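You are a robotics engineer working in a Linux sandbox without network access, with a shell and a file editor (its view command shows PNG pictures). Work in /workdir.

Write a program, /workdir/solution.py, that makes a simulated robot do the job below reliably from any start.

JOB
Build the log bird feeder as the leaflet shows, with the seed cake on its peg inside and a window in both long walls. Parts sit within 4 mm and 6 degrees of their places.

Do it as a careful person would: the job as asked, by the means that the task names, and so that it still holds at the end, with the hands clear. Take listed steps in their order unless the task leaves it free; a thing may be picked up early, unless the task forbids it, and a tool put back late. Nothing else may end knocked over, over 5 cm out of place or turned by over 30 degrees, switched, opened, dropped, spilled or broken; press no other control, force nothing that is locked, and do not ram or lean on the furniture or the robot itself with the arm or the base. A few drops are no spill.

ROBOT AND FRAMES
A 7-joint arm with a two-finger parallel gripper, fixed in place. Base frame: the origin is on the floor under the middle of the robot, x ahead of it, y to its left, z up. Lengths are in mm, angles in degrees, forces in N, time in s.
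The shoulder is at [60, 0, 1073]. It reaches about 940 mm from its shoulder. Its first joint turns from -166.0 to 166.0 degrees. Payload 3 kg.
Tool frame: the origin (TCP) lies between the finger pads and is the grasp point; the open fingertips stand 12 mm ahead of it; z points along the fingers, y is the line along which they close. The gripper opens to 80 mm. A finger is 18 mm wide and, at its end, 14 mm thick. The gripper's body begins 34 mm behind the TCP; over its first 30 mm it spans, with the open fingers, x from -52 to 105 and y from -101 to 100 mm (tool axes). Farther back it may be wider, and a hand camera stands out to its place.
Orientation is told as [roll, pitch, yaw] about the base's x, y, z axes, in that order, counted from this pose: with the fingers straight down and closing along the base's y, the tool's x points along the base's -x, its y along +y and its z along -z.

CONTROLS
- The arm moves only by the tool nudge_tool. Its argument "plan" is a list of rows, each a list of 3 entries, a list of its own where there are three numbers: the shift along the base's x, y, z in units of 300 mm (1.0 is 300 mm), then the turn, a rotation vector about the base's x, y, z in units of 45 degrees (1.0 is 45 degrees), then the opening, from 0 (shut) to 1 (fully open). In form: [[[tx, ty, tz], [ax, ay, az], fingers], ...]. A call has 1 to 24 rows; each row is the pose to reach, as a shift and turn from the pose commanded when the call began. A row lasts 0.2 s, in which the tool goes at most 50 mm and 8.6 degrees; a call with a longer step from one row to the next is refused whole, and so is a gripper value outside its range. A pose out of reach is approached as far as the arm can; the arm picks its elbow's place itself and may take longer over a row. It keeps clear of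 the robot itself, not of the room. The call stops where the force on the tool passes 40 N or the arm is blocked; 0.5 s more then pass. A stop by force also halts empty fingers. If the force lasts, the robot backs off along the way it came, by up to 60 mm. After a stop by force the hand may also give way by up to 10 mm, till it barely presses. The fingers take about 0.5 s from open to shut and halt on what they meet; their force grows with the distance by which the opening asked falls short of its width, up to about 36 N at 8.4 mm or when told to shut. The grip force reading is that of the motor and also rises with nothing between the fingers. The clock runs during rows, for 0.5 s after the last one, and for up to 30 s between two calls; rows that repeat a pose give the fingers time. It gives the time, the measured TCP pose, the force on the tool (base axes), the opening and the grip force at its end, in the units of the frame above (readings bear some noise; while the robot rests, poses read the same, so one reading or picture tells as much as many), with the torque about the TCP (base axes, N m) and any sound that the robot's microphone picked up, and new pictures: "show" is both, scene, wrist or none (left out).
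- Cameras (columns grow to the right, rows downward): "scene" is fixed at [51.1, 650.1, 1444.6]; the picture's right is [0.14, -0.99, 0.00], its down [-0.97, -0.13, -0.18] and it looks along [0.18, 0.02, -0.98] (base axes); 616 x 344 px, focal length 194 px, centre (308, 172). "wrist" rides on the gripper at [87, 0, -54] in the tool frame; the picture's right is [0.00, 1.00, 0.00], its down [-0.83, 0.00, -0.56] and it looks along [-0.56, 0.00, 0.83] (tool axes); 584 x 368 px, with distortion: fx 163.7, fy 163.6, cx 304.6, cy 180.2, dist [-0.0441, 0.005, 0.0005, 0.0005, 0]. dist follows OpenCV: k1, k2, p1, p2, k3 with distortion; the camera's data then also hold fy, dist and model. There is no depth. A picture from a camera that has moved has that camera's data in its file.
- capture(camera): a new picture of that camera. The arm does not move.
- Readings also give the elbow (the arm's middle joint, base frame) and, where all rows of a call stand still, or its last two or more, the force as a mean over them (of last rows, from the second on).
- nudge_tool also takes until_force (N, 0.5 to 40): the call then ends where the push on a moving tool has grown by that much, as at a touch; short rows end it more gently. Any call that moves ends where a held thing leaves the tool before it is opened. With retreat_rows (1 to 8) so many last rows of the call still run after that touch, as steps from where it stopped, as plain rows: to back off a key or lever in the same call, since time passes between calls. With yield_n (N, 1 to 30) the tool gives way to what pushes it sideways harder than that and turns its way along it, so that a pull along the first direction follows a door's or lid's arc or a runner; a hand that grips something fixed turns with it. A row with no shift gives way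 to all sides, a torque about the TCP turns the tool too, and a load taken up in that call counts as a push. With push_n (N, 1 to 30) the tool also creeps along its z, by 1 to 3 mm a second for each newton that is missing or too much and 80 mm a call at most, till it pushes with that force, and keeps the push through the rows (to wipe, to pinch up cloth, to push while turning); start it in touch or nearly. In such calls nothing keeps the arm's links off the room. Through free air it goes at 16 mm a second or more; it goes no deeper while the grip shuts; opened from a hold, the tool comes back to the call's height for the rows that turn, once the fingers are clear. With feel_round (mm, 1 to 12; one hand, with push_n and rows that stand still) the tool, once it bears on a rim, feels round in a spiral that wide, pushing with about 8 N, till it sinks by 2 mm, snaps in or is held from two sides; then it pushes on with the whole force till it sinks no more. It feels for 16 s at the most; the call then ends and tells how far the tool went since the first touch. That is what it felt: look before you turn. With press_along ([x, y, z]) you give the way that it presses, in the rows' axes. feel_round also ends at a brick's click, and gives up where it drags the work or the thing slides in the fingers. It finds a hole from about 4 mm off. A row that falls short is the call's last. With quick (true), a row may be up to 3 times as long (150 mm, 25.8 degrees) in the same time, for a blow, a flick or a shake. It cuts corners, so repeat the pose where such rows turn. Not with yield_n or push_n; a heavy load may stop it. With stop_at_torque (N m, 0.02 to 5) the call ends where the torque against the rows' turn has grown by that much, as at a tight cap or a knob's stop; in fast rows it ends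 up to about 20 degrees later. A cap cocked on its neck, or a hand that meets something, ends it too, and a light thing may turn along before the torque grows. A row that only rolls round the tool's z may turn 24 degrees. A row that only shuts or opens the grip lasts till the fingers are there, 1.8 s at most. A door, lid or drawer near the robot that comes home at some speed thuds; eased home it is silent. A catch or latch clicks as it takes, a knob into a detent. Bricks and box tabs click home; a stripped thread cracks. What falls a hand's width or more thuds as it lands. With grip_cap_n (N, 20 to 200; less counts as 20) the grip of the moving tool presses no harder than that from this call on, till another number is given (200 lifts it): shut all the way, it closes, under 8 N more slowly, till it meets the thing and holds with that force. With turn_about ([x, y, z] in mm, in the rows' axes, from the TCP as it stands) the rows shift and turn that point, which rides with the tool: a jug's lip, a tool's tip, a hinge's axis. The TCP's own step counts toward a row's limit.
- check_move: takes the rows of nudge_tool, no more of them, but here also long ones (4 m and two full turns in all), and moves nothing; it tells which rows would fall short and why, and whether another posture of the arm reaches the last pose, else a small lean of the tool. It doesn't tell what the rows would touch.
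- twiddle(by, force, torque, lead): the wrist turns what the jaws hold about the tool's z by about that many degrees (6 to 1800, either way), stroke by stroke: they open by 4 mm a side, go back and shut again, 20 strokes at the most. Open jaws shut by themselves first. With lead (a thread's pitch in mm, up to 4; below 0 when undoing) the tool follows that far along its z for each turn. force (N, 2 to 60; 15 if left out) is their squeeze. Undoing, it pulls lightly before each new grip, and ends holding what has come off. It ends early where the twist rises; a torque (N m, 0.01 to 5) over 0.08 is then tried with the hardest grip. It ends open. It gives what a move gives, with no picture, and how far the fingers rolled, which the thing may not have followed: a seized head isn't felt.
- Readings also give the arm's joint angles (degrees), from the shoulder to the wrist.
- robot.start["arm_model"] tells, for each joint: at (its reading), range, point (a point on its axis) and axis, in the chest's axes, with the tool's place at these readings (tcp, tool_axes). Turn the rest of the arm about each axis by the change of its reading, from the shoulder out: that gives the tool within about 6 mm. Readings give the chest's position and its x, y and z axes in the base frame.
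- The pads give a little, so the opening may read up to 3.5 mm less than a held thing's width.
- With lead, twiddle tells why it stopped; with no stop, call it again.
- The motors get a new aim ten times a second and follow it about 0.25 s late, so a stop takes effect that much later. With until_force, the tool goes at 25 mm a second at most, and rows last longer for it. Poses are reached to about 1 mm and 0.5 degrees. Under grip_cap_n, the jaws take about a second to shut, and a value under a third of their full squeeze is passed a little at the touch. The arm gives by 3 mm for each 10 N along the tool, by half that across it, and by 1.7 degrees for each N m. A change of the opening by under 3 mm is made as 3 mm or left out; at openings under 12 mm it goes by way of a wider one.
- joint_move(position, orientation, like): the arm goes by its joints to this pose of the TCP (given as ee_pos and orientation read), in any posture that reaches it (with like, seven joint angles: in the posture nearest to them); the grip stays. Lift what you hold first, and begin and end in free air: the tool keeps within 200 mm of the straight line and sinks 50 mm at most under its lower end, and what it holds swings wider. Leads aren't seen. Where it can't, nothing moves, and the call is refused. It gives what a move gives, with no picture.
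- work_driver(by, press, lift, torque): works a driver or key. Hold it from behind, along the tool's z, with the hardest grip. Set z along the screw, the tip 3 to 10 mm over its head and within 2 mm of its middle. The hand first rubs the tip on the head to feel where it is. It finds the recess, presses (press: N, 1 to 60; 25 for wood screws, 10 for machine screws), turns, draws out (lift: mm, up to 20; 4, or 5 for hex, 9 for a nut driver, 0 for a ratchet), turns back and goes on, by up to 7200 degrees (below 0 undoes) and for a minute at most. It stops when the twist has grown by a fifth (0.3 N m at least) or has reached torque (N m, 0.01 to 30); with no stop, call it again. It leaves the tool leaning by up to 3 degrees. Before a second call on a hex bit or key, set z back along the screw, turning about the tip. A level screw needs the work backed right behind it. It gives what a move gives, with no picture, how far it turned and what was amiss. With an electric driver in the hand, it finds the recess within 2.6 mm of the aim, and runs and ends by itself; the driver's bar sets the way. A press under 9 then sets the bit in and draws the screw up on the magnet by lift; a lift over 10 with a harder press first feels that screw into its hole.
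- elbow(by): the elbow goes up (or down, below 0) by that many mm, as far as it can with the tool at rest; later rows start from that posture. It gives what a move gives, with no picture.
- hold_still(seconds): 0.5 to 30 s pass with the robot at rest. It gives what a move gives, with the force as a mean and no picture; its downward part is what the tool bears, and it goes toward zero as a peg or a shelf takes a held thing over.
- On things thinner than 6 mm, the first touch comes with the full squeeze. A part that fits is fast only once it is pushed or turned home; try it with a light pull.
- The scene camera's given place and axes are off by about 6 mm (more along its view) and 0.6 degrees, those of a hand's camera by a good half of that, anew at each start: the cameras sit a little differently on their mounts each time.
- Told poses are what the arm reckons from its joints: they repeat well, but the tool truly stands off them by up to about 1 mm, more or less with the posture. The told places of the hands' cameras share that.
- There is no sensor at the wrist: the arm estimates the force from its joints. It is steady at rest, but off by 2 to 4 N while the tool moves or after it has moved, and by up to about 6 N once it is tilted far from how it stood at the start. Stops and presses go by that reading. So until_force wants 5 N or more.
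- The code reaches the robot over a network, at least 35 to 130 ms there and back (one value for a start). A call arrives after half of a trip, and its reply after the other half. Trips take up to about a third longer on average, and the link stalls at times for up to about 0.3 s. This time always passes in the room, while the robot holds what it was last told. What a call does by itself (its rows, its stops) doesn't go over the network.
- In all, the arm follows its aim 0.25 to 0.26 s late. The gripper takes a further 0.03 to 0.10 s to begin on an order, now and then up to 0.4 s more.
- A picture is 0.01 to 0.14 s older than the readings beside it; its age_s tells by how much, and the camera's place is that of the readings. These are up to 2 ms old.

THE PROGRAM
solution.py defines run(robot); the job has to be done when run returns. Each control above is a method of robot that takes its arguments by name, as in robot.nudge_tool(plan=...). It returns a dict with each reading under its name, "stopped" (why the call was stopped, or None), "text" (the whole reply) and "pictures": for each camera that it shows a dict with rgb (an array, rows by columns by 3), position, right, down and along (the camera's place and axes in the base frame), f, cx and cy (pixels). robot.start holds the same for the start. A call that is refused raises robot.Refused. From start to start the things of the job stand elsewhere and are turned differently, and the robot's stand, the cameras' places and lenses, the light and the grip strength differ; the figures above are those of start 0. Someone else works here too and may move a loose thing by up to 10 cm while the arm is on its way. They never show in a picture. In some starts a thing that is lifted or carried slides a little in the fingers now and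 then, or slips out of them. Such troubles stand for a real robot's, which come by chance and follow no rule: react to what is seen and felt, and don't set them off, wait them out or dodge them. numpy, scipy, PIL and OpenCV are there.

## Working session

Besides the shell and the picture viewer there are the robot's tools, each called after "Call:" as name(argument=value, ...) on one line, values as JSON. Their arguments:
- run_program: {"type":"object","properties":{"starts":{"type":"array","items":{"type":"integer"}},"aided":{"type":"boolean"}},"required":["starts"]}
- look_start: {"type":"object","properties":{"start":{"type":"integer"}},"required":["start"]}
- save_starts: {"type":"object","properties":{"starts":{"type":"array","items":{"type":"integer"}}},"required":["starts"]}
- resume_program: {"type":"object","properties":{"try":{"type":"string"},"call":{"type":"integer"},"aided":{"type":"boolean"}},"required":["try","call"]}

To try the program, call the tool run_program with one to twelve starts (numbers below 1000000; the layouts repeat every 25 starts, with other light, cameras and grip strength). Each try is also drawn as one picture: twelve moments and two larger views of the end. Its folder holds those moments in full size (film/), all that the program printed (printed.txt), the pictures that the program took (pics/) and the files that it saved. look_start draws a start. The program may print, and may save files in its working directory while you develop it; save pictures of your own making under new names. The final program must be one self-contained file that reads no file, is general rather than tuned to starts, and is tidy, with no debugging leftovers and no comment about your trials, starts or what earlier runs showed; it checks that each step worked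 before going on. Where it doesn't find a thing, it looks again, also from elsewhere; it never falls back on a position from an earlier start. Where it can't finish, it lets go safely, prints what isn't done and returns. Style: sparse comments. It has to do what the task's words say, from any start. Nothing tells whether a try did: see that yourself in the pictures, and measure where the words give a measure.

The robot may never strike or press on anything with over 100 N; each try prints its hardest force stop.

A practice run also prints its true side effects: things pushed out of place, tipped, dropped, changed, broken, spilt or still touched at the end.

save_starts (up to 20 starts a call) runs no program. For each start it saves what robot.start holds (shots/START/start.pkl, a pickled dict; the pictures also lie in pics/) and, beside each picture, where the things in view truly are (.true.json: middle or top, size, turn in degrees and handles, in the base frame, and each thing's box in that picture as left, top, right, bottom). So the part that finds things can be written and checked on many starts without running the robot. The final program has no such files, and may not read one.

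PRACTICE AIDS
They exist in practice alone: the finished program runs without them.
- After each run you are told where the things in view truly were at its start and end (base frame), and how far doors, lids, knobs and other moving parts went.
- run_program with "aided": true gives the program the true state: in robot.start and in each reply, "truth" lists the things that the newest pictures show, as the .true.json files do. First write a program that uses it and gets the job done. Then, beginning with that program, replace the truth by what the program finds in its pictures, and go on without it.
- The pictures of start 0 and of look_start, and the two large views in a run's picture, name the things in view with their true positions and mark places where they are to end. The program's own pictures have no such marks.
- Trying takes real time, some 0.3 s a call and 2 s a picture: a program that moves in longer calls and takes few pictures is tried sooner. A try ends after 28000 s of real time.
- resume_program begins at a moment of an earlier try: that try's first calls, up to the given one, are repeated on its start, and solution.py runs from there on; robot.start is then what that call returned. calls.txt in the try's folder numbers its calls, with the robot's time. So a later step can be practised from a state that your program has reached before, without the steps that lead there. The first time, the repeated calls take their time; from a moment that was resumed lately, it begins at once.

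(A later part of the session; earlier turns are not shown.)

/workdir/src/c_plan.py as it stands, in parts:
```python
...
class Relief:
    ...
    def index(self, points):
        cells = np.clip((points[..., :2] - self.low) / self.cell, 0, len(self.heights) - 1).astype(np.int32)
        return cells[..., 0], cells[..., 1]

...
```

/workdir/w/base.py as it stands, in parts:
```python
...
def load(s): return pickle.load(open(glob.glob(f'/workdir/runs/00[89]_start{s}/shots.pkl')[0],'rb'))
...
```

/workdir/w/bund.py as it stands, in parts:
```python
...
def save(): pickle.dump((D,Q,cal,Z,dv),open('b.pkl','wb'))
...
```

```bash
cd /workdir; sed -n '/^class Builder/,$p' solution.py
```

```text
class Builder:
    def __init__(self, robot):
        self.arm = Arm(robot)
        self.scene = self.mat = self.site = self.confirmed = None
        self.carried = self.held = self.hold = self.origin = self.wanted = None
        self.stood = []

    # ---- getting about

    def route(self, goal):
        """A way over everything to a pose in free air."""
        arm, points = self.arm, hand_points(max(self.arm.opening, self.arm.width))[::2]
        if self.carried:
            points = np.vstack([points, apply(self.held, self.carried.shape.skin[::4])])
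        relief = self.scene.relief(self.scene.others(self.carried), (arm.aim[:3, 3] + goal[:3, 3]) / 2, extent=800, cell=4.0)
        options = []
        for pull in (0, 40, 100, 200):
            path = arc(arm.aim, goal, pull)
            clear = (path[:, 2, 3] - relief.room(path, points, 20)).max() + 38
            path[:, 2, 3] = np.linspace(max(arm.aim[2, 3], clear), max(goal[2, 3], clear), len(path))
            options.append((clear + pull / 4 + 100 * np.isinf(strain(path)).sum(), path))
        path = min(options, key=lambda option: option[0])[1]
        lift = [path[0]] * 2 if path[0, 2, 3] > arm.aim[2, 3] + 1 else []
        drop = [path[-1], goal] if path[-1, 2, 3] > goal[2, 3] + 1 else []
        return *lift, *path[1:], *drop

    def travel(self, goal):
        arm = self.arm
        if arm.move(*self.route(goal)):
            return True
        if arm.stopped:
            return False
        arm.straighten()
        return arm.move(*self.route(goal))

    def look_at(self, point, height, yaw=0, pitch=0):
        """A picture from about this height over the point, from further back or up where there is no room."""
        radius, azimuth = norm((point - SHOULDER)[:2]), np.clip(heading(point - SHOULDER), *SWEEP)
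        relief = self.scene.relief(self.scene.others(self.carried), point, extent=800, cell=4.0)
        for back in range(0, 400, 20):
            pose = from_polar(max(radius - back, 360), azimuth, self.scene.table, yaw, pitch) @ shift(-40, 0, -height)
            pose[2, 3] += max(20 - relief.room(pose[None], hand_points(80), 20)[0], 0)
            if strain(pose[None])[0] < 4:
                break
        self.arm.opening = self.arm.opening if self.carried else 80.0
        self.travel(pose)
        return self.arm.look()

    def swing(self, radius, azimuth):
        arm = self.arm
        for _ in range(2):
            if arm.move(*arc(moved(arm.aim, (OVERVIEW - arm.aim[2, 3]) * Z), from_polar(radius, azimuth, OVERVIEW))):
                return
            arm.straighten()
        raise Stuck("the arm could not look round")

    def sweep(self, radius, azimuths):
        views, now = [], polar(self.arm.aim)[1]
        for azimuth in sorted(azimuths, reverse=abs(now - max(azimuths)) < abs(now - min(azimuths))):
            self.swing(radius, azimuth)
            views.append(self.arm.look())
        return views

    # ---- finding things

    def find_floor(self):
        """Looks over the table from above; returns the pictures."""
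        views = []
        for radius, azimuths in ((400, range(-30, 91, 24)), (560, range(-75, 102, 22))):
            views += self.sweep(radius, azimuths)
            locate_camera(views)
            table, self.mat = find_table(views, LOW, HIGH)
            for floor in detect(upright(["floor"]), 1, views, LOW, HIGH, table, self.mat, least=0.15):
                facing = heading(floor.middle - SHOULDER)
                self.swing(400, facing + 9)
                self.arm.straighten()
                views += self.sweep(620, np.linspace(facing - 45, min(facing + 63, 104), 7))
                fixtures = find_leaflet(views, LOW, HIGH, table, self.mat, facing)
                self.scene = Scene(table, floor, fixtures, Ground(views, LOW, HIGH, table, self.mat, [floor] + fixtures))
                return views
        raise Stuck("the feeder's floor was not found")

    def measure_floor(self, far):
        """Fits the floor, the table's height and the camera's mount to close pictures, and returns these."""
        scene, guess = self.scene, self.arm.mount.copy()
        for rise, least in ((0, 0.6), (-6, 0.56), (6, 0.52), (-3, 0.48), (3, 0.44)):
            centre, table, self.arm.mount[:] = scene.floor.middle, scene.table + rise, guess
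            close = [self.look_at(centre, *how) for how in ((190, 0, 0), (130, -80, 0), (150, 0, -22), (120, 0, 18), (130, 100, 0))]
            for floor in detect(upright(["floor"]), 1, close[:1], centre[:2] - 250, centre[:2] + 250, table, self.mat, least=0.05):
                views = close + nearest_views(far, floor.middle, 3)
                table = calibrate([floor], views, table, (10, 10, 8, 6, 5, 4), 200)
                table = calibrate([floor], views, table, (5, 4, 3, 2, 2, 1.5, 1.5))
                scene.floor.pose = floor.pose
                if evidence([floor], close, [], self.mat) > least:
                    scene.table = table
                    return close
        raise Stuck("the feeder's floor could not be measured")

    def survey(self):
        views = self.find_floor()
        scene, close = self.scene, self.measure_floor(views)
        scene.fixtures = find_leaflet(views, LOW, HIGH, scene.table, self.mat, heading(scene.floor.middle - SHOULDER))
        views += close
        for kinds in FAMILIES:
            seen = detect(upright(kinds), self.lacking(kinds) + 1, views, LOW, HIGH, scene.table, self.mat, scene.others(None), 0.2)
            scene.loose += filter(scene.ground.on_table, seen)
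        for part in sorted(scene.loose, key=lambda p: heading(p.middle - SHOULDER)):
            if not any(norm(v.eye - part.middle) < 270 for v in nearest_views(views, part.middle, 1)):
                views.append(self.look_at(part.middle, 150))
        found = [identify(part, upright(kinds), views, scene.others(part), scene.table, self.mat)
                 for kinds in FAMILIES for part in scene.loose if part.kind in kinds]
        scene.loose = []
        self.adopt([part for part in found if part.score > FOUND])
        scene.table = calibrate(scene.others(None), views, scene.table, (2, 1.5, 1.5, 1.2))
        scene.ground = Ground(views, LOW, HIGH, scene.table, self.mat, scene.others(None) + scene.fixtures)
        self.site = scene.floor.middle
        if any(map(self.lacking, FAMILIES)):
            self.search(scene.floor.middle)

    def lacking(self, kinds):
        """How many parts of these kinds are not accounted for."""
        pieces = set(map(piece, kinds))
        return sum(STOCK[name] for name in pieces) - sum(piece(p.kind) in pieces for p in self.scene.others(None))

    def adopt(self, parts):
        for part in distinct(parts, self.scene.others(None)):
            if self.lacking([part.kind]):
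                self.scene.loose.append(part)
                self.scene.ground.explain(part)

    def spot_missing(self, views, around, spread, least, lifts=(0,)):
        scene = self.scene
        low, high = np.maximum(around[:2] - spread, LOW), np.minimum(around[:2] + spread, HIGH)
        found = [trace(part, views, scene.others(None), self.mat) for part in self.stood if self.lacking([part.kind])]
        for kinds in filter(self.lacking, FAMILIES):
            family = any_way(kind for kind in kinds if self.lacking([kind]))
            found += detect(family, self.lacking(kinds) + 1, views, low, high, scene.table, self.mat, scene.others(None), least, lifts)
        return [part for part in found if part.score > least and scene.ground.on_table(part)]

    def examine(self, around, heights, lifts=(0,)):
        """Looks at a place from several sides, till what is missing has been found there."""
        views = []
        for height, (yaw, pitch) in zip(heights, ((0, 0), (80, 0), (0, -22), (-60, 12))):
            views.append(self.look_at(around, height, yaw, pitch))
            if self.scene.floor in self.review(views[-1], 280):
                self.find_house()
            if len(views) in (1, len(heights)):
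                more = len(views) > 1
                self.adopt(self.spot_missing(views, around, 260, FOUND + 0.1 if more else SURE, lifts if more else (0,)))
            if not any(map(self.lacking, FAMILIES)):
                return True
        return False

    def search(self, around):
        """Looks for the parts that are not where they were thought to be: near a place first, then all over the table."""
        around, lifts = np.append(around[:2], self.scene.table), (0, 25, 60, 95)
        if self.examine(around, (210, 200, 190, 220), lifts):
            return
        facing = heading(self.scene.floor.middle - SHOULDER)
        views = self.sweep(560, np.linspace(facing - 50, min(facing + 70, 100), 7))
        for part in self.spot_missing(views, around, 2000, 0.15, lifts[:2]):
            if self.lacking([part.kind]) and self.examine(part.middle, (150, 150, 170), lifts):
                return

    def still_there(self, part, view):
        """Refits a loose part to the picture; False if it isn't there."""
        trial = refit(copy.copy(part), [view], self.scene.others(part), self.mat)
        there = trial.score > (FOUND / 2 if part.standing else FOUND)
        if there:
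            part.pose, part.score = trial.pose, trial.score
        return there

    def review(self, view, radius):
        """Returns the things that should show well in this picture and don't; the loose ones among them are forgotten."""
        scene, gone = self.scene, []

        def shows(part, others):
            spots, distance = part.skin[::40], norm(part.middle - view.eye)
            return distance < min(radius, 2 * (view.eye[2] - scene.table)) and len(view.sees(spots, part.near(others))) > 0.7 * len(spots)

        for part in scene.loose:
            if part is not self.carried and shows(part, scene.others(part)):
                colours = colour_share([part], [view], scene.others(part), self.mat)
                if colours * edge_share([part], [view], scene.others(part)) < FOUND and not self.still_there(part, view) and colours < 0.55:
                    gone.append(part)
        scene.loose = [p for p in scene.loose if p not in gone]
        if shows(scene.floor, scene.loose) and evidence(scene.house, [view], scene.loose, self.mat) < HOUSE and not self.track_house(view):
            gone.append(scene.floor)
        return gone

    def refit_house(self, moves, views, least=HOUSE):
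        """Fits the house to the pictures, starting from each of the moves; False if it isn't there."""
        scene = self.scene
        score, house = fit_house(scene.house, [shift(z=scene.table - scene.floor.pose[2, 3]) @ m for m in moves], views, scene.loose, self.mat)
        if least / 2 < score < 0.35 or len(moves) > 1:
            nudges = [shift(d) for d in (0, 3, -3)] + [shift(y=d) for d in (3, -3)] + [turn(Z, d) for d in (3, -3)]
            score, house = fit_house(house, [house[0].pose @ n @ inv(house[0].pose) for n in nudges], views, scene.loose, self.mat)
        for part, fitted in zip(scene.house, house) if score > least else ():
            part.pose = fitted.pose
        return score > least

    def track_house(self, view):
        """Refits the house, then its floor alone; less has to show past a roof half in the hand, or after a false alarm."""
        scene = self.scene
        hidden, confirmed = bool(self.carried) and self.carried.kind == "roof half", self.confirmed == len(scene.house)
        if not self.refit_house([np.eye(4)], [view], HOUSE * 0.7 ** hidden * 0.6 ** confirmed):
            return False
        fit([scene.floor], [view], scene.others(scene.floor), (2.5, 2, 1.5), (0.1, 0.1, 0.02, 1e-3, 1e-3, 0.05))
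        return True

    def find_house(self):
        scene, centre = self.scene, self.scene.floor.middle
        for height in (250, 290, 210):
            views = [self.look_at(centre, height, yaw) for yaw in (0, 80)]
            if self.refit_house([move for view in views for move in house_moves(scene.house, view, scene.loose, self.mat, 2)], views):
                self.confirmed = len(scene.house) if norm(scene.floor.middle - centre) < 4 else None
                return scene.ground.explain(scene.floor)
        raise Stuck("the feeder is no longer where it stood, and was not found again")

    def look_over(self, part):
        """A picture of a part of the house from above and outside."""
        scene = self.scene
        for _ in range(2):
            outward = np.copysign(42, part.pose[:2, 1] @ (part.middle - scene.floor.pose[:3, 3])[:2]) * part.pose[:3, 1]
            yaw = 45 + np.clip(wrap(heading(-outward) - heading(part.middle - SHOULDER) - 45), -115, 115)
            view = self.look_at(part.middle + outward, 130 + part.middle[2] - scene.table, yaw)
            if self.track_house(view):
                break
            self.find_house()
        return view

    def track_held(self, view):
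        """Refits the carried part, which may have slid or been pressed square in the fingers; False if it has slid far."""
        part, tool, trials = self.carried, view.tool, []
        others, centre = part.near(self.scene.others(part)), apply(self.held, self.hold.tool[:3, 3])
        kind, slack = ("pinched cake", (0.3, 1, 1, 1, 1, 0.01)) if part.kind == "cake" else (part.kind, (4, 1, 4, 1, 4, 1))
        for sunk, pitch, yaw, along in SLIDES[:1] if part.kind == "cake" else SLIDES:
            trial = Part(kind, shift(z=-sunk) @ tool @ shift(*centre) @ turn((0, pitch, yaw)) @ shift(*-centre) @ self.held @ shift(along))
            fit([trial], [view], others, (10, 7, 5), (0.02, *slack[1:]), tool[:3, :3])
            fit([trial], [view], others, (5, 4, 3, 2, 1.5), slack, tool[:3, :3])
            trial.score = evidence([trial], [view], others, self.mat)
            trials.append(trial)
            if max(p.score for p in trials) > max(0.68 - 0.05 * len(trials), FOUND + 0.12):
                break
        best = max(trials, key=lambda p: p.score + 0.04 * (p is trials[0]) - norm(p.middle - trials[0].middle) / 900)
        before, part.score = apply(tool @ self.held, best.shape.skin), best.score
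        if not self.sure_of_hold():
            return True
        part.pose, self.held = best.pose, inv(tool) @ best.pose
        return norm(best.skin - before).max() < 8

    def slot_pose(self, step, slot, view):
        """Where the slot is, going by the parts that it rests on."""
        scene, supports = self.scene, self.scene.supports(step)
        if not supports:
            return scene.floor.pose @ slot
        for part in supports:
            fit([part], [view], scene.others(part), (2, 1.5, 1.2), (0.15, 0.15, 0.02, 1e-3, 0.02, 0.1), part.pose[:3, :3])
        nominal = np.array([apply(p.slot, X * apply(inv(p.slot), slot[:3, 3])[0]) for p in supports])
        actual = np.array([apply(p.pose @ inv(p.slot), point) for p, point in zip(supports, nominal)])
        yaw = heading(actual[1] - actual[0]) - heading(nominal[1] - nominal[0])
< truncated lines 262-280 >
...rt)
        gone = self.review(view, 230) if part in scene.loose else [part]
        if gone:
            return self.back_off(planned, gone[0].middle)
        goal = part.pose @ grasp.tool
        if rows_between(planned, goal, 12) > 0.5:
            return False
        if not (arm.move(moved(goal, 40 * Z)) and arm.move(goal, pace=5, until_force=10)):
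            return self.back_off(planned, part.middle)
        for opening in SOFT_GRIP if part.kind == "cake" else [0]:
            arm.grip(opening)
        if not self.gripped(grasp, 0.3 * abs(polar(goal)[5]) + 3 * part.propped):
            arm.grip(grasp.opening)
            return self.back_off(planned, part.middle)
        if part.kind == "cake":
            arm.opening = min(arm.opening, arm.width + 1)
            spin = turn(Z, heading(-grasp.tool[:, 0]))
            part.pose, grasp = part.pose @ spin, grasp._replace(tool=inv(spin) @ grasp.tool)
        self.carried, self.hold, self.origin = part, grasp, arm.pose
        self.held = turn(X, grasp.roll) @ inv(arm.pose) @ part.pose
        self.held[1, 3] -= apply(self.held, grasp.tool[:3, 3])[1]
        arm.rise(30, pace=12)
        return self.holding() and self.leave_edge()

    def leave_edge(self):
        """Takes the held part in from the table's edge before it is lifted higher; False if it was lost."""
        arm, scene = self.arm, self.scene
        if scene.ground.exposure(self.carried.middle) < 20:
            return True
        step = scene.way_in(self.carried, arm.aim, arm.width)
        arm.move(moved(arm.aim, step * Z), moved(arm.aim, step), pace=30)
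        return self.holding()

    def push(self, plan):
        """Pushes a part along with the shut fingers."""
        arm, part, planned = self.arm, plan.part, plan.part.pose @ plan.tool
        if not self.expect(part, self.look_at(part.middle, 150)) or rows_between(planned, part.pose @ plan.tool, 12) > 0.5:
            return
        arm.opening, start, slack = 0, part.pose @ plan.tool, 5 * plan.slide / norm(plan.slide)
        if not (self.travel(moved(start, 40 * Z)) and arm.move(start, pace=5, until_force=10)):
            return self.back_off(planned, part.middle)
        arm.move(moved(start, plan.slide + slack), pace=5, until_force=12)
        arm.move(moved(arm.aim, -slack), moved(arm.aim, 60 * Z - slack), pace=12)
        self.scene.failed.append(planned)
        part.pose = pushed(part, start[:3, 3], plan.slide) @ part.pose
        self.expect(part, self.look_at(part.middle, 150))

    def draw_back(self):
        """Draws the house back to where it stood at first."""
        arm, scene, grasp = self.arm, self.scene, self.scene.handle()
        if grasp.tool is None:
            raise Stuck("the feeder stands where the hand has no room")
        arm.opening, start, planned = grasp.opening, grasp.part.pose @ grasp.tool, scene.floor.pose
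        there = self.travel(moved(start, 55 * Z)) and self.track_house(arm.look()) and rows_between(planned, scene.floor.pose, 5) < 0.4
        if there and arm.move(start, pace=5, until_force=10):
            arm.grip(0)
            if self.gripped(grasp, 0):
                arm.move(moved(start, (self.site - scene.floor.middle) * (1, 1, 0)), pace=5, until_force=15)
            arm.grip(grasp.opening)
            for part in scene.house:
                part.pose = moved(part.pose, gap(start, arm.pose)[0] * (1, 1, 0))
        scene.failed.append(start)
        arm.rise(50)
        self.find_house()
        self.inspect()

    def back_off(self, pose, around):
        """After a failed approach: notes the pose, gets clear and looks at what lies around."""
        self.scene.failed.append(pose)
        self.arm.rise(50)
        self.search(around)
        return False

    def gripped(self, grasp, slack):
        if grasp.part.kind == "cake":
            return self.arm.width > SOFT_GRIP[-1] - 3 and self.arm.squeeze < 6
        return abs(self.arm.width - grasp.width + 0.7) < 2.5 + slack and self.arm.width > 3

    def holding(self):
        """Whether the part is still in the fingers; if not, it is looked for."""
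        arm, part = self.arm, self.carried
        part.pose = arm.pose @ self.held
        if part.kind == "cake":
            if arm.squeeze > 0.8 or colour_share([part], [arm.look()], [], self.mat) > 0.6:
                return True
        elif self.gripped(self.hold, 6):
            return True
        self.carried = None
        self.scene.loose.remove(part)
        arm.rise(40)
        self.search(part.middle)
        return False

    def carry(self, pose, height):
        """Brings the held part to this height over a pose; False if it didn't get there, or not as it was held."""
        arrived = self.travel(moved(pose @ inv(self.held), height * Z))
        if self.holding() and not arrived:
            self.scene.failed.append(pose @ inv(self.held))
            self.arm.rise(30)
        return arrived and self.carried is not None and self.track_held(self.arm.look())

    def sure_of_hold(self):
        return self.carried.kind == "cake" or self.carried.score > 0.8 * FOUND

    def firm(self):
        """Whether the hold is known, and deep enough to build with."""
        return self.sure_of_hold() and bearing(self.carried.shape, inv(self.held) @ shift(z=-1.5), self.hold.width) > 0

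    def let_go(self, aside=0):
        arm, part = self.arm, self.carried
        part.pose, self.carried = arm.pose @ self.held, None
        arm.grip(self.hold.width + 4)
        clear = arm.aim @ shift(z=-30)
        arm.move(clear, moved(clear, 20 * Z + aside), pace=12)

    def set_aside(self, step):
        arm, part = self.arm, self.carried
        self.track_held(arm.look())
        spot = self.scene.free_spot(part, self.held, round(self.hold.width + 4), step)
        if spot is None:
            raise Stuck(f"there is no room to put the {part.kind} down")
        if not self.carry(spot.release, 38):
            return
        if self.sure_of_hold():
            arm.move(moved(spot.release @ inv(self.held), 8 * Z), pace=15)
        arm.move(moved(spot.release @ inv(self.held), -4 * Z), pace=2, until_force=7)
        if self.holding():
            self.let_go()
            part.pose, part.propped = spot.pose, False
            self.stood = [copy.copy(part)] if part.standing else self.stood
            self.expect(part, arm.look())

    def expect(self, part, view):
        """Whether a part lies where it should; if not, it is looked for."""
        if self.still_there(part, view):
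            return True
        self.scene.loose.remove(part)
        self.search(part.middle)
        return False

    def insert(self, seat, build):
        """Lowers the held part into its seat; where it catches, slides it in widening rings. Returns how high it stays."""
        arm, spot = self.arm, (0, 0, 0)

        def at(height, x, y, yaw):
            return moved(seat @ shift(x, y) @ turn(Z, yaw), height * Z) @ inv(self.held)

        def height():
            return (inv(seat) @ arm.pose @ self.held)[2, 3] / seat[2, 2]

        for _ in range(4):
            arm.move(at(-2, *spot), pace=2, until_force=8)
            level = height()
            if level < build.play:
                break
            for radius in (0.7, 1.3, 1.9, 2.5)[:3 if level < build.play + 1.2 else 4]:
                wiggle = 1 if level < 0.7 * build.depth else 0.2 * radius
                ring = [(radius * np.cos(a), radius * np.sin(a), wiggle * np.sin(2 * a + 0.8))
                        for a in np.linspace(0, 2 * np.pi, int(6 + 4 * radius))]
                arm.run([at(level - 1.4, *point) for point in ring])
                if height() < level - 0.8:
                    spot = ring[-1]
                    break
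            else:
                break
        return height()

    def build_in(self, step, slot, variant):
        arm, scene, part, build = self.arm, self.scene, self.carried, BUILD[self.carried.kind]
        seat = scene.floor.pose @ slot @ variant
        # A roof half hides the house from the camera, unless the hand stands back.
        back = -70 * seat[:3, 0] * np.sign(self.held[0, 0]) * (part.kind == "roof half")
        if not (self.carry(moved(seat, back), build.depth + 38) and self.firm()):
            return
        for allowance in (0.5, 1.0, 1.5):
            arm.move(moved(seat @ inv(self.held), back + (build.depth + 14) * Z), pace=15)
            if not self.holding():
                return
            view = arm.look()
            if not (self.track_held(view) and self.firm()):
                return
            standing = self.track_house(view)
            seat = self.slot_pose(step, slot, view) @ variant if standing else seat
            if not (standing and self.supported(step, view)):
                self.set_aside(step)
                self.find_house()
                return self.inspect()
            above = moved(seat @ inv(self.held), (build.depth + 14) * Z)
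            arm.move(above, pace=15)
            arm.move(moved(above, -11 * Z), pace=6)
            if self.insert(seat, build) < build.play + allowance:
                break
            arm.move(above, pace=6)
        else:
            return scene.failed.append(seat @ inv(self.held))
        square = scene.floor.pose @ slot @ variant @ inv(self.held)
        square[2, 3] = arm.pose[2, 3] + 0.3
        arm.move(square, pace=1.5)
        self.let_go(back)
        view = arm.look()
        self.track_house(view)
        part.step, part.slot = step, slot if part.kind == "roof half" else slot @ variant
        scene.loose.remove(part)
        scene.house.append(part)
        self.check_seat(part, view)
        if abs(arm.joints[2]) > 25:
            arm.straighten()

    def check_seat(self, part, view):
        """Measures how a part of the house sits, if in doubt from a second side; out of its place, it counts as loose again."""
        scene = self.scene
        for again in (False, True):
            views = [view, self.look_over(part)] if again else [view]
            seat = self.slot_pose(part.step, part.slot, views[-1])
            best = fit_seat(part.kind, seat, views, scene.others(part), self.mat)
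            step, rotvec = gap(seat, best.pose)
            part.score = best.score
            if best.score > FOUND and norm(best.skin - apply(seat, part.shape.skin)).max() < 3.6:
                part.pose = moved(seat, step * (1, 1, 0), rotvec * Z)
                return
        scene.house.remove(part)
        part.pose, part.propped = best.pose, True
        if best.score > FOUND:
            scene.loose.append(part)
        else:
            self.search(part.middle)

    def supply(self, kind):
        """The loose parts for a step; a window log that lies otherwise counts as one of this kind, turned over."""
        parts = [p for p in self.scene.loose if piece(p.kind) == piece(kind)]
        for part, side in itertools.product(parts, (1, -1)):
            if part.doubtful:
                view = self.look_at(part.middle + side * 130 * part.pose[:3, 1] * (1, 1, 0), 130)
                tell_window(part, [view], self.scene.others(part), self.mat)
        others = sum(p.kind != kind and p.pose[2, 2] > 0.7 for p in parts + self.scene.house if piece(p.kind) == piece(kind))
        for part in parts:
            if part.kind != kind and (part.pose[2, 2] <= 0.7 or others > 2 and not any(p.kind == kind for p in parts)):
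                part.kind, part.pose = kind, part.pose @ shift(z=24) @ turn(X, 180)
        return [p for p in parts if p.kind == kind]

    def choose(self, step, slots):
        """The next grasp, and the step that it serves; None if its part is only to be moved out of the way."""
        scene, kind = self.scene, STEPS[step][0]
        if not self.supply(kind):
            self.search(scene.floor.middle)
        parts = self.supply(kind)
        if not parts:
            raise Stuck(f"no {kind} was found")
        grasps = [scene.grasp(p, scene.others(p), slots) for p in parts]
        if all(g.tool is None for g in grasps):
            grasps = [scene.next_grasp(p, slots) for p in parts]
        if all(g.tool is None for g in grasps):
            grasps = [scene.push(p) for p in parts]
        grasp = min(grasps, key=lambda g: g.cost + norm(g.part.middle - scene.floor.middle) / 80 - 100 * g.part.propped)
        if grasp.tool is None:
            raise Stuck(f"the hand can't get at a {kind}")
        urgent = scene.endangered(step, grasp.part)
        rescue = scene.next_grasp(urgent) if urgent else None
        if rescue and rescue.tool is not None:
            return rescue, None
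        return grasp, step if grasp.part.kind == kind else None

    def work_on(self, step):
        """Builds one part in, or moves one so that this becomes possible."""
        slots = self.scene.open_slots(step)
        if not self.carried:
            if norm(self.scene.floor.middle - self.site) > 12 and self.scene.cramped(step):
                return self.draw_back()
            grasp, self.wanted = self.choose(step, slots)
            if not (self.pick if grasp.slide is None else self.push)(grasp):
                return
        seat = self.scene.seat_for(self.carried, self.held, slots) if self.wanted == step and self.firm() else None
        if seat:
            self.build_in(step, *seat)
        else:
            self.set_aside(step)

    def inspect(self):
        """Checks that the outermost parts of the house are in their places."""
        checked = []
        while parts := [p for p in self.scene.outermost() if p not in checked]:
            checked.append(parts[0])
            self.check_seat(parts[0], self.look_over(parts[0]))

    def unfinished(self):
        """The steps with open slots, and how many."""
        counts = [len(self.scene.open_slots(step) if self.scene else slots) for step, (_, slots, _) in enumerate(STEPS)]
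        return {step: count for step, count in enumerate(counts) if count}

    def build(self):
        for _ in range(70):
            self.work_on(min(self.unfinished()))
            if not self.unfinished():
                self.inspect()
            if not self.unfinished():
                return
        raise Stuck("a part would not go in")

    def withdraw(self):
        """Takes the hand clear; a part that it still holds goes back to where it was picked up."""
        if self.carried:
            self.travel(moved(self.origin, 20 * Z))
            self.arm.move(moved(self.origin, -4 * Z), pace=2, until_force=7)
            self.let_go()
        self.arm.rise(max(OVERVIEW - self.arm.aim[2, 3], 0))


def run(robot):
    builder = Builder(robot)
    try:
        builder.survey()
        builder.build()
        print("The bird feeder is built.")
    except Exception as reason:
        left = [f"{count} x {STEPS[step][0]}" for step, count in builder.unfinished().items()]
        print(f"Stopped: {reason}. Not built in: {', '.join(left) or 'nothing'}.")
    builder.withdraw()
```

```bash
cd /workdir; cat > w/sheet.py <<'EOF'
import sys,glob,os
from PIL import Image, ImageDraw
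runs=sorted(glob.glob(f'runs/{sys.argv[1]}_start*'))
idx=[int(a) for a in sys.argv[2].split(',')]
for k in range(0,len(runs),6):
    W,H=420,265
    sheet=Image.new('RGB',(W*len(idx),H*6))
    for r,run in enumerate(runs[k:k+6]):
        pics=sorted(glob.glob(run+'/pics/*_wrist.png'))
        for c,i in enumerate(idx):
            im=Image.open(pics[i]).convert('RGB').crop((130,40,480,261)).resize((W,H),Image.LANCZOS)
            ImageDraw.Draw(im).text((3,3),run[-3:]+' '+os.path.basename(pics[i])[:3],fill=(255,255,0))
            sheet.paste(im,(c*W,r*H))
    sheet.save(f'/tmp/sheet{k//6}.png')
EOF
python3 w/sheet.py 061 -14,-3,-2,-1
```

```text
(no output)
```

View /tmp/sheet0.png

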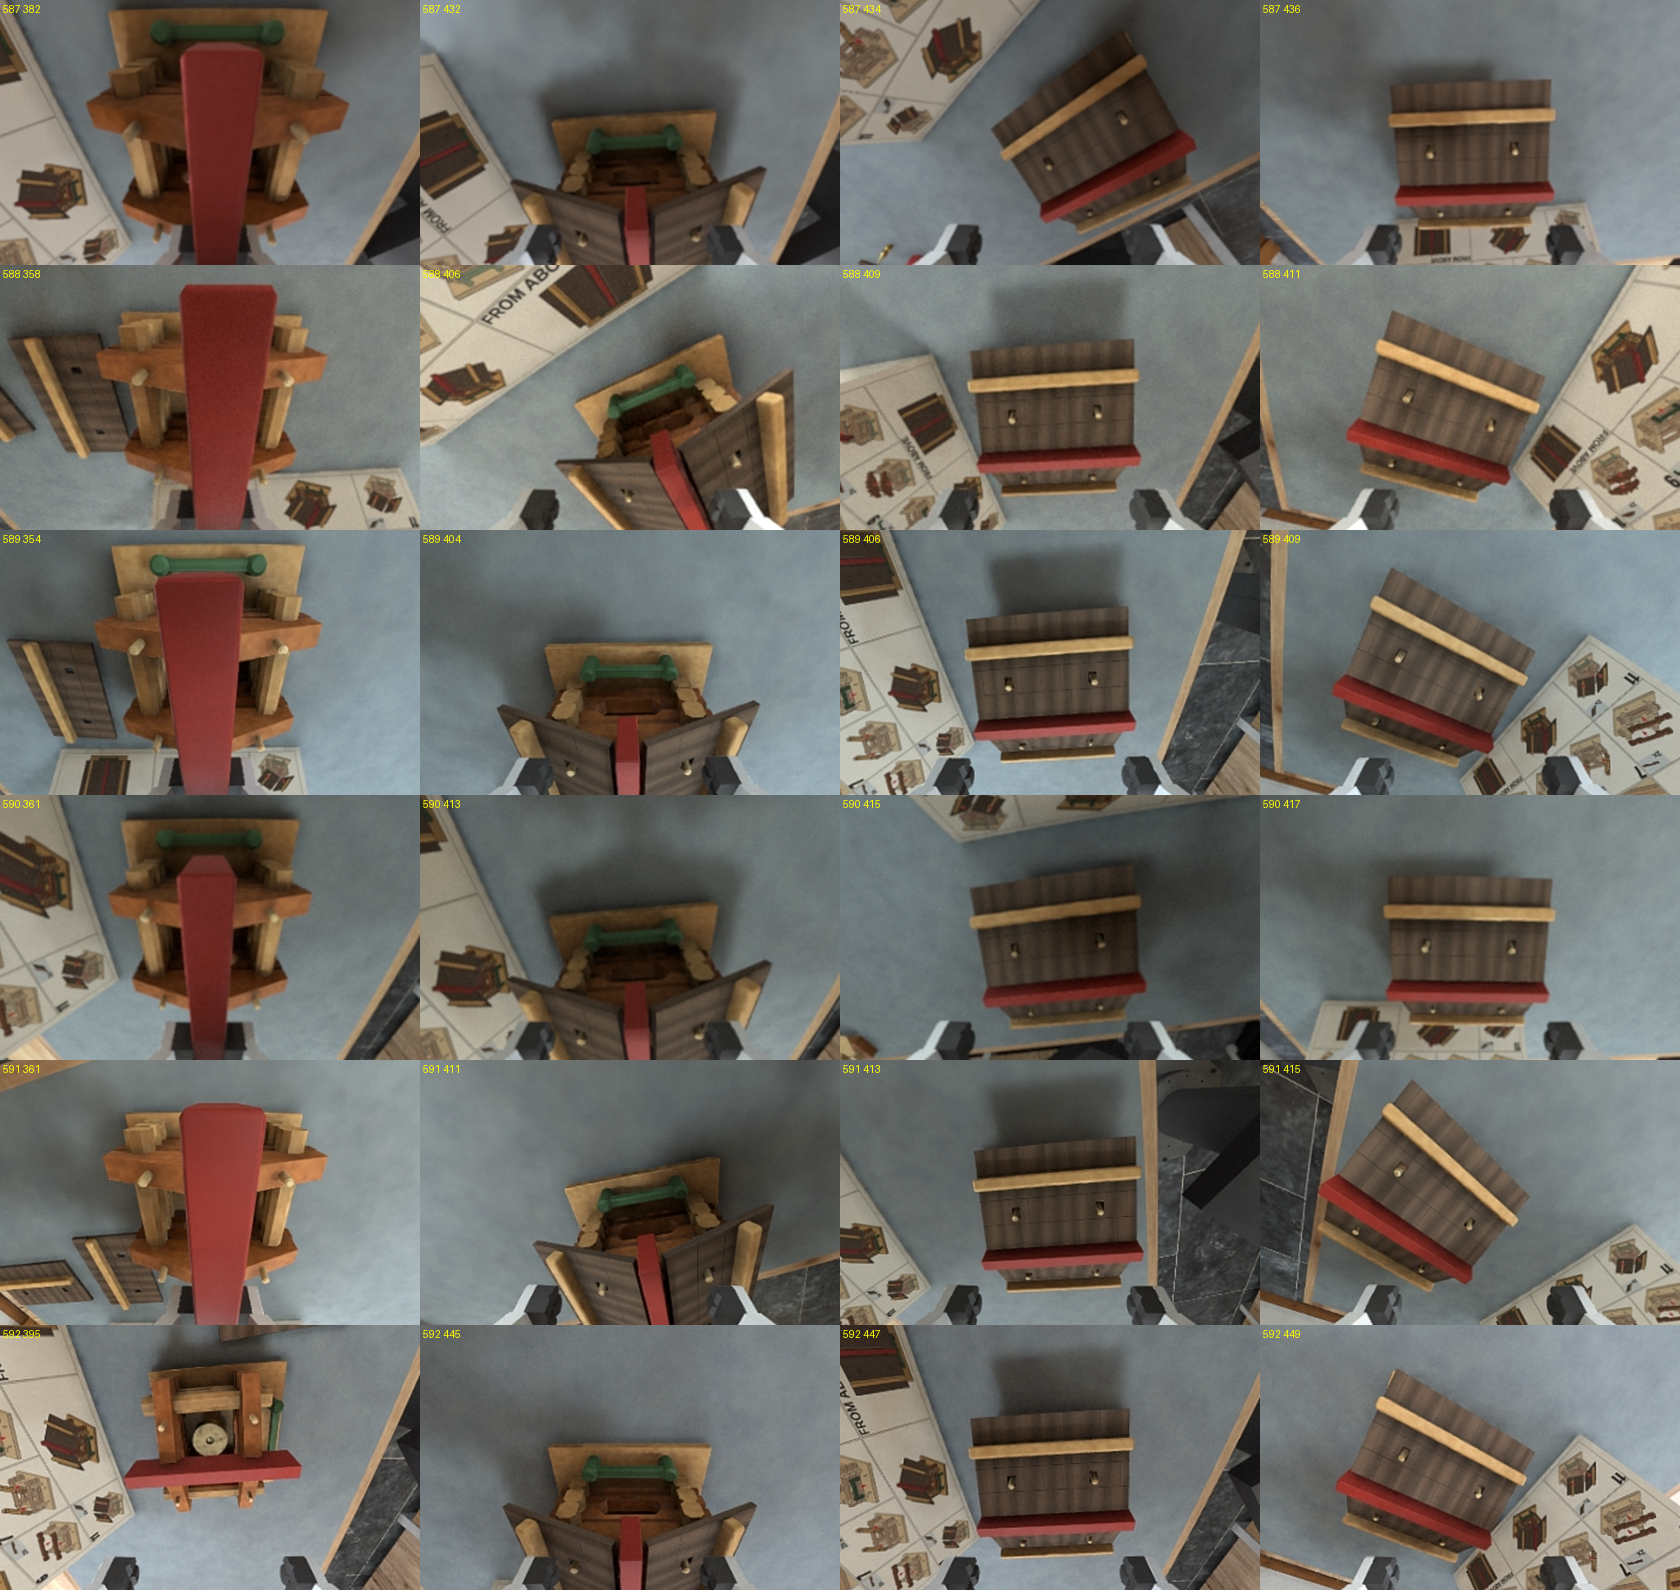

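View /tmp/sheet1.png

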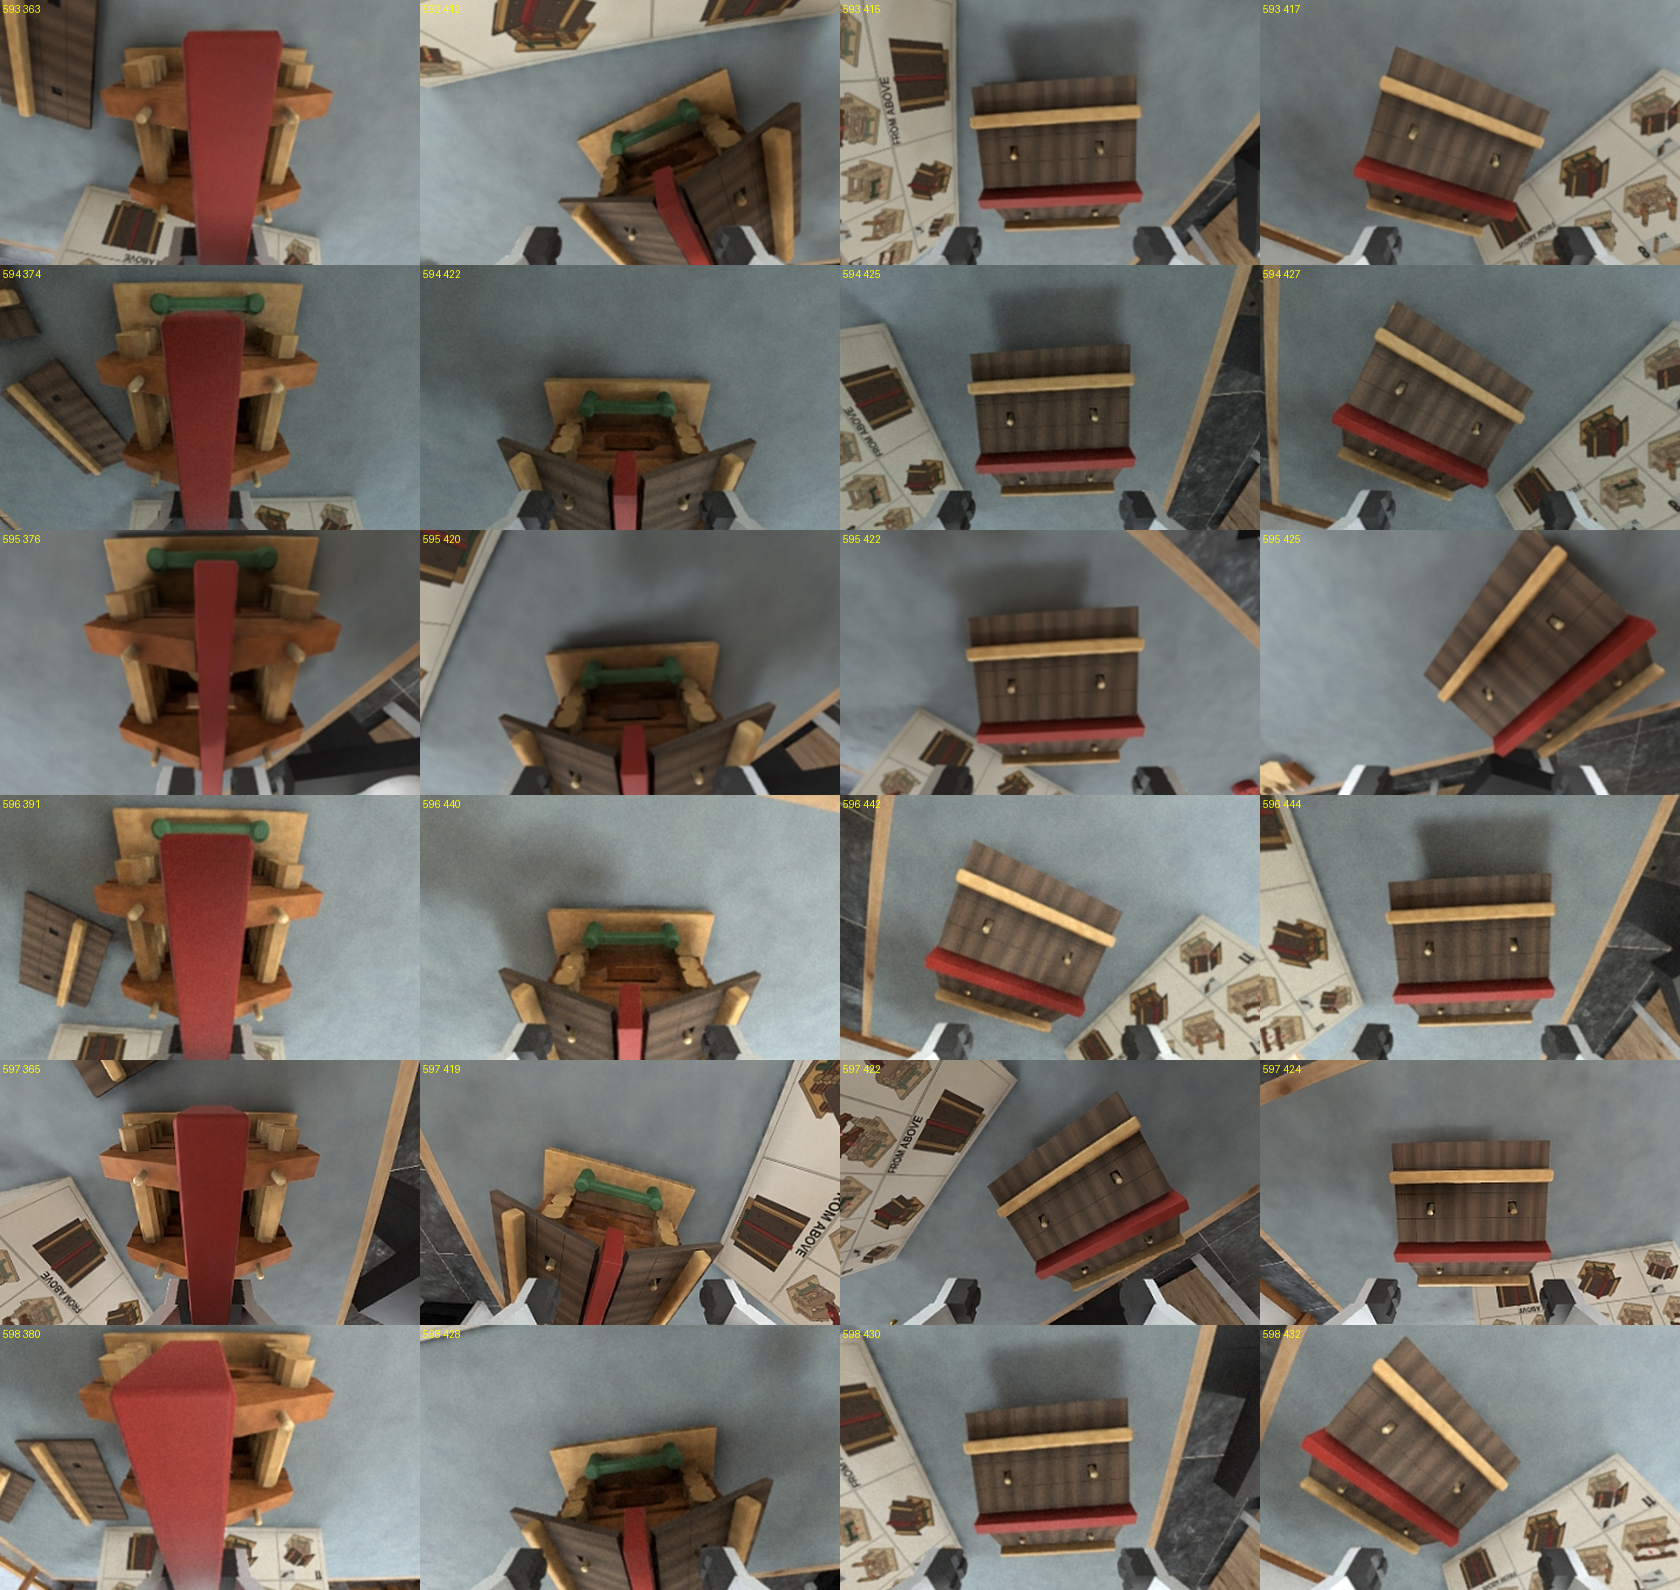

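```bash
cd /workdir; cat runs/061_start587/pics/382_wrist.json | head -c 600; echo; cat > w/searches.py <<'EOF'
import sys,glob,json,os,numpy as np
for run in sorted(glob.glob(f'runs/{sys.argv[1]}_start*')):
    out=[]
    for f in sorted(glob.glob(run+'/pics/*_wrist.json')):
        d=json.load(open(f)); p=d['position']; a=d['along']
        out.append((os.path.basename(f)[:3],p[2],a[2]))
    print(run[-3:],' '.join(f"{n}:{z:.0f}" for n,z,a in out if int(n)>75 and z>995))
EOF
python3 w/searches.py 061
```

```text
{"position": [635.5, 130.5, 952.6], "right": [-0.7695, -0.6382, -0.023], "down": [-0.5317, 0.6203, 0.5766], "along": [-0.3537, 0.4559, -0.8167], "f": 163.7, "cx": 304.6, "cy": 180.2, "fy": 163.6, "dist": [-0.0441, 0.005, 0.0005, 0.0005, 0], "model": "radial", "age_s": 0.041}
587 143:1005 409:1038 434:1038 436:1038
588 409:1038 411:1037
589 406:1039 409:1038
590 079:1004 415:1036 417:1037
591 413:1037 415:1037
592 144:1004 237:1004 395:1050 423:1004 447:1038 449:1038
593 161:1004 415:1038 417:1038
594 097:1003 425:1038 427:1038
595 378:1048 418:1037 422:1037 425:1036
596 147:1006 150:997 154:1020 442:1041 444:1041
597 422:1038 424:1038
598 430:1038 432:1037
```

```bash
cd /workdir; cat > w/around.py <<'EOF'
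import sys,glob,os
from PIL import Image, ImageDraw
batch=sys.argv[1]; ev=[a.split(':') for a in sys.argv[2:]]
W,H=409,258
sheet=Image.new('RGB',(W*4,H*len(ev)))
for r,(s,n) in enumerate(ev):
    pics=sorted(glob.glob(f'runs/{batch}_start{s}/pics/*_wrist.png'))
    k=[os.path.basename(p)[:3] for p in pics].index(n)
    for c,i in enumerate(range(k-2,k+2)):
        im=Image.open(pics[i]).convert('RGB').crop((90,20,520,291)).resize((W,H),Image.LANCZOS)
        ImageDraw.Draw(im).text((3,3),s+' '+os.path.basename(pics[i])[:3],fill=(255,255,0))
        sheet.paste(im,(c*W,r*H))
sheet.save('/tmp/around.png')
EOF
python3 w/around.py 061 587:143 587:409 590:079 592:144 592:237 592:395; cp /tmp/around.png /tmp/around0.png; python3 w/around.py 061 592:423 593:161 594:097 595:378 595:418 596:147
```

```text
(no output)
```

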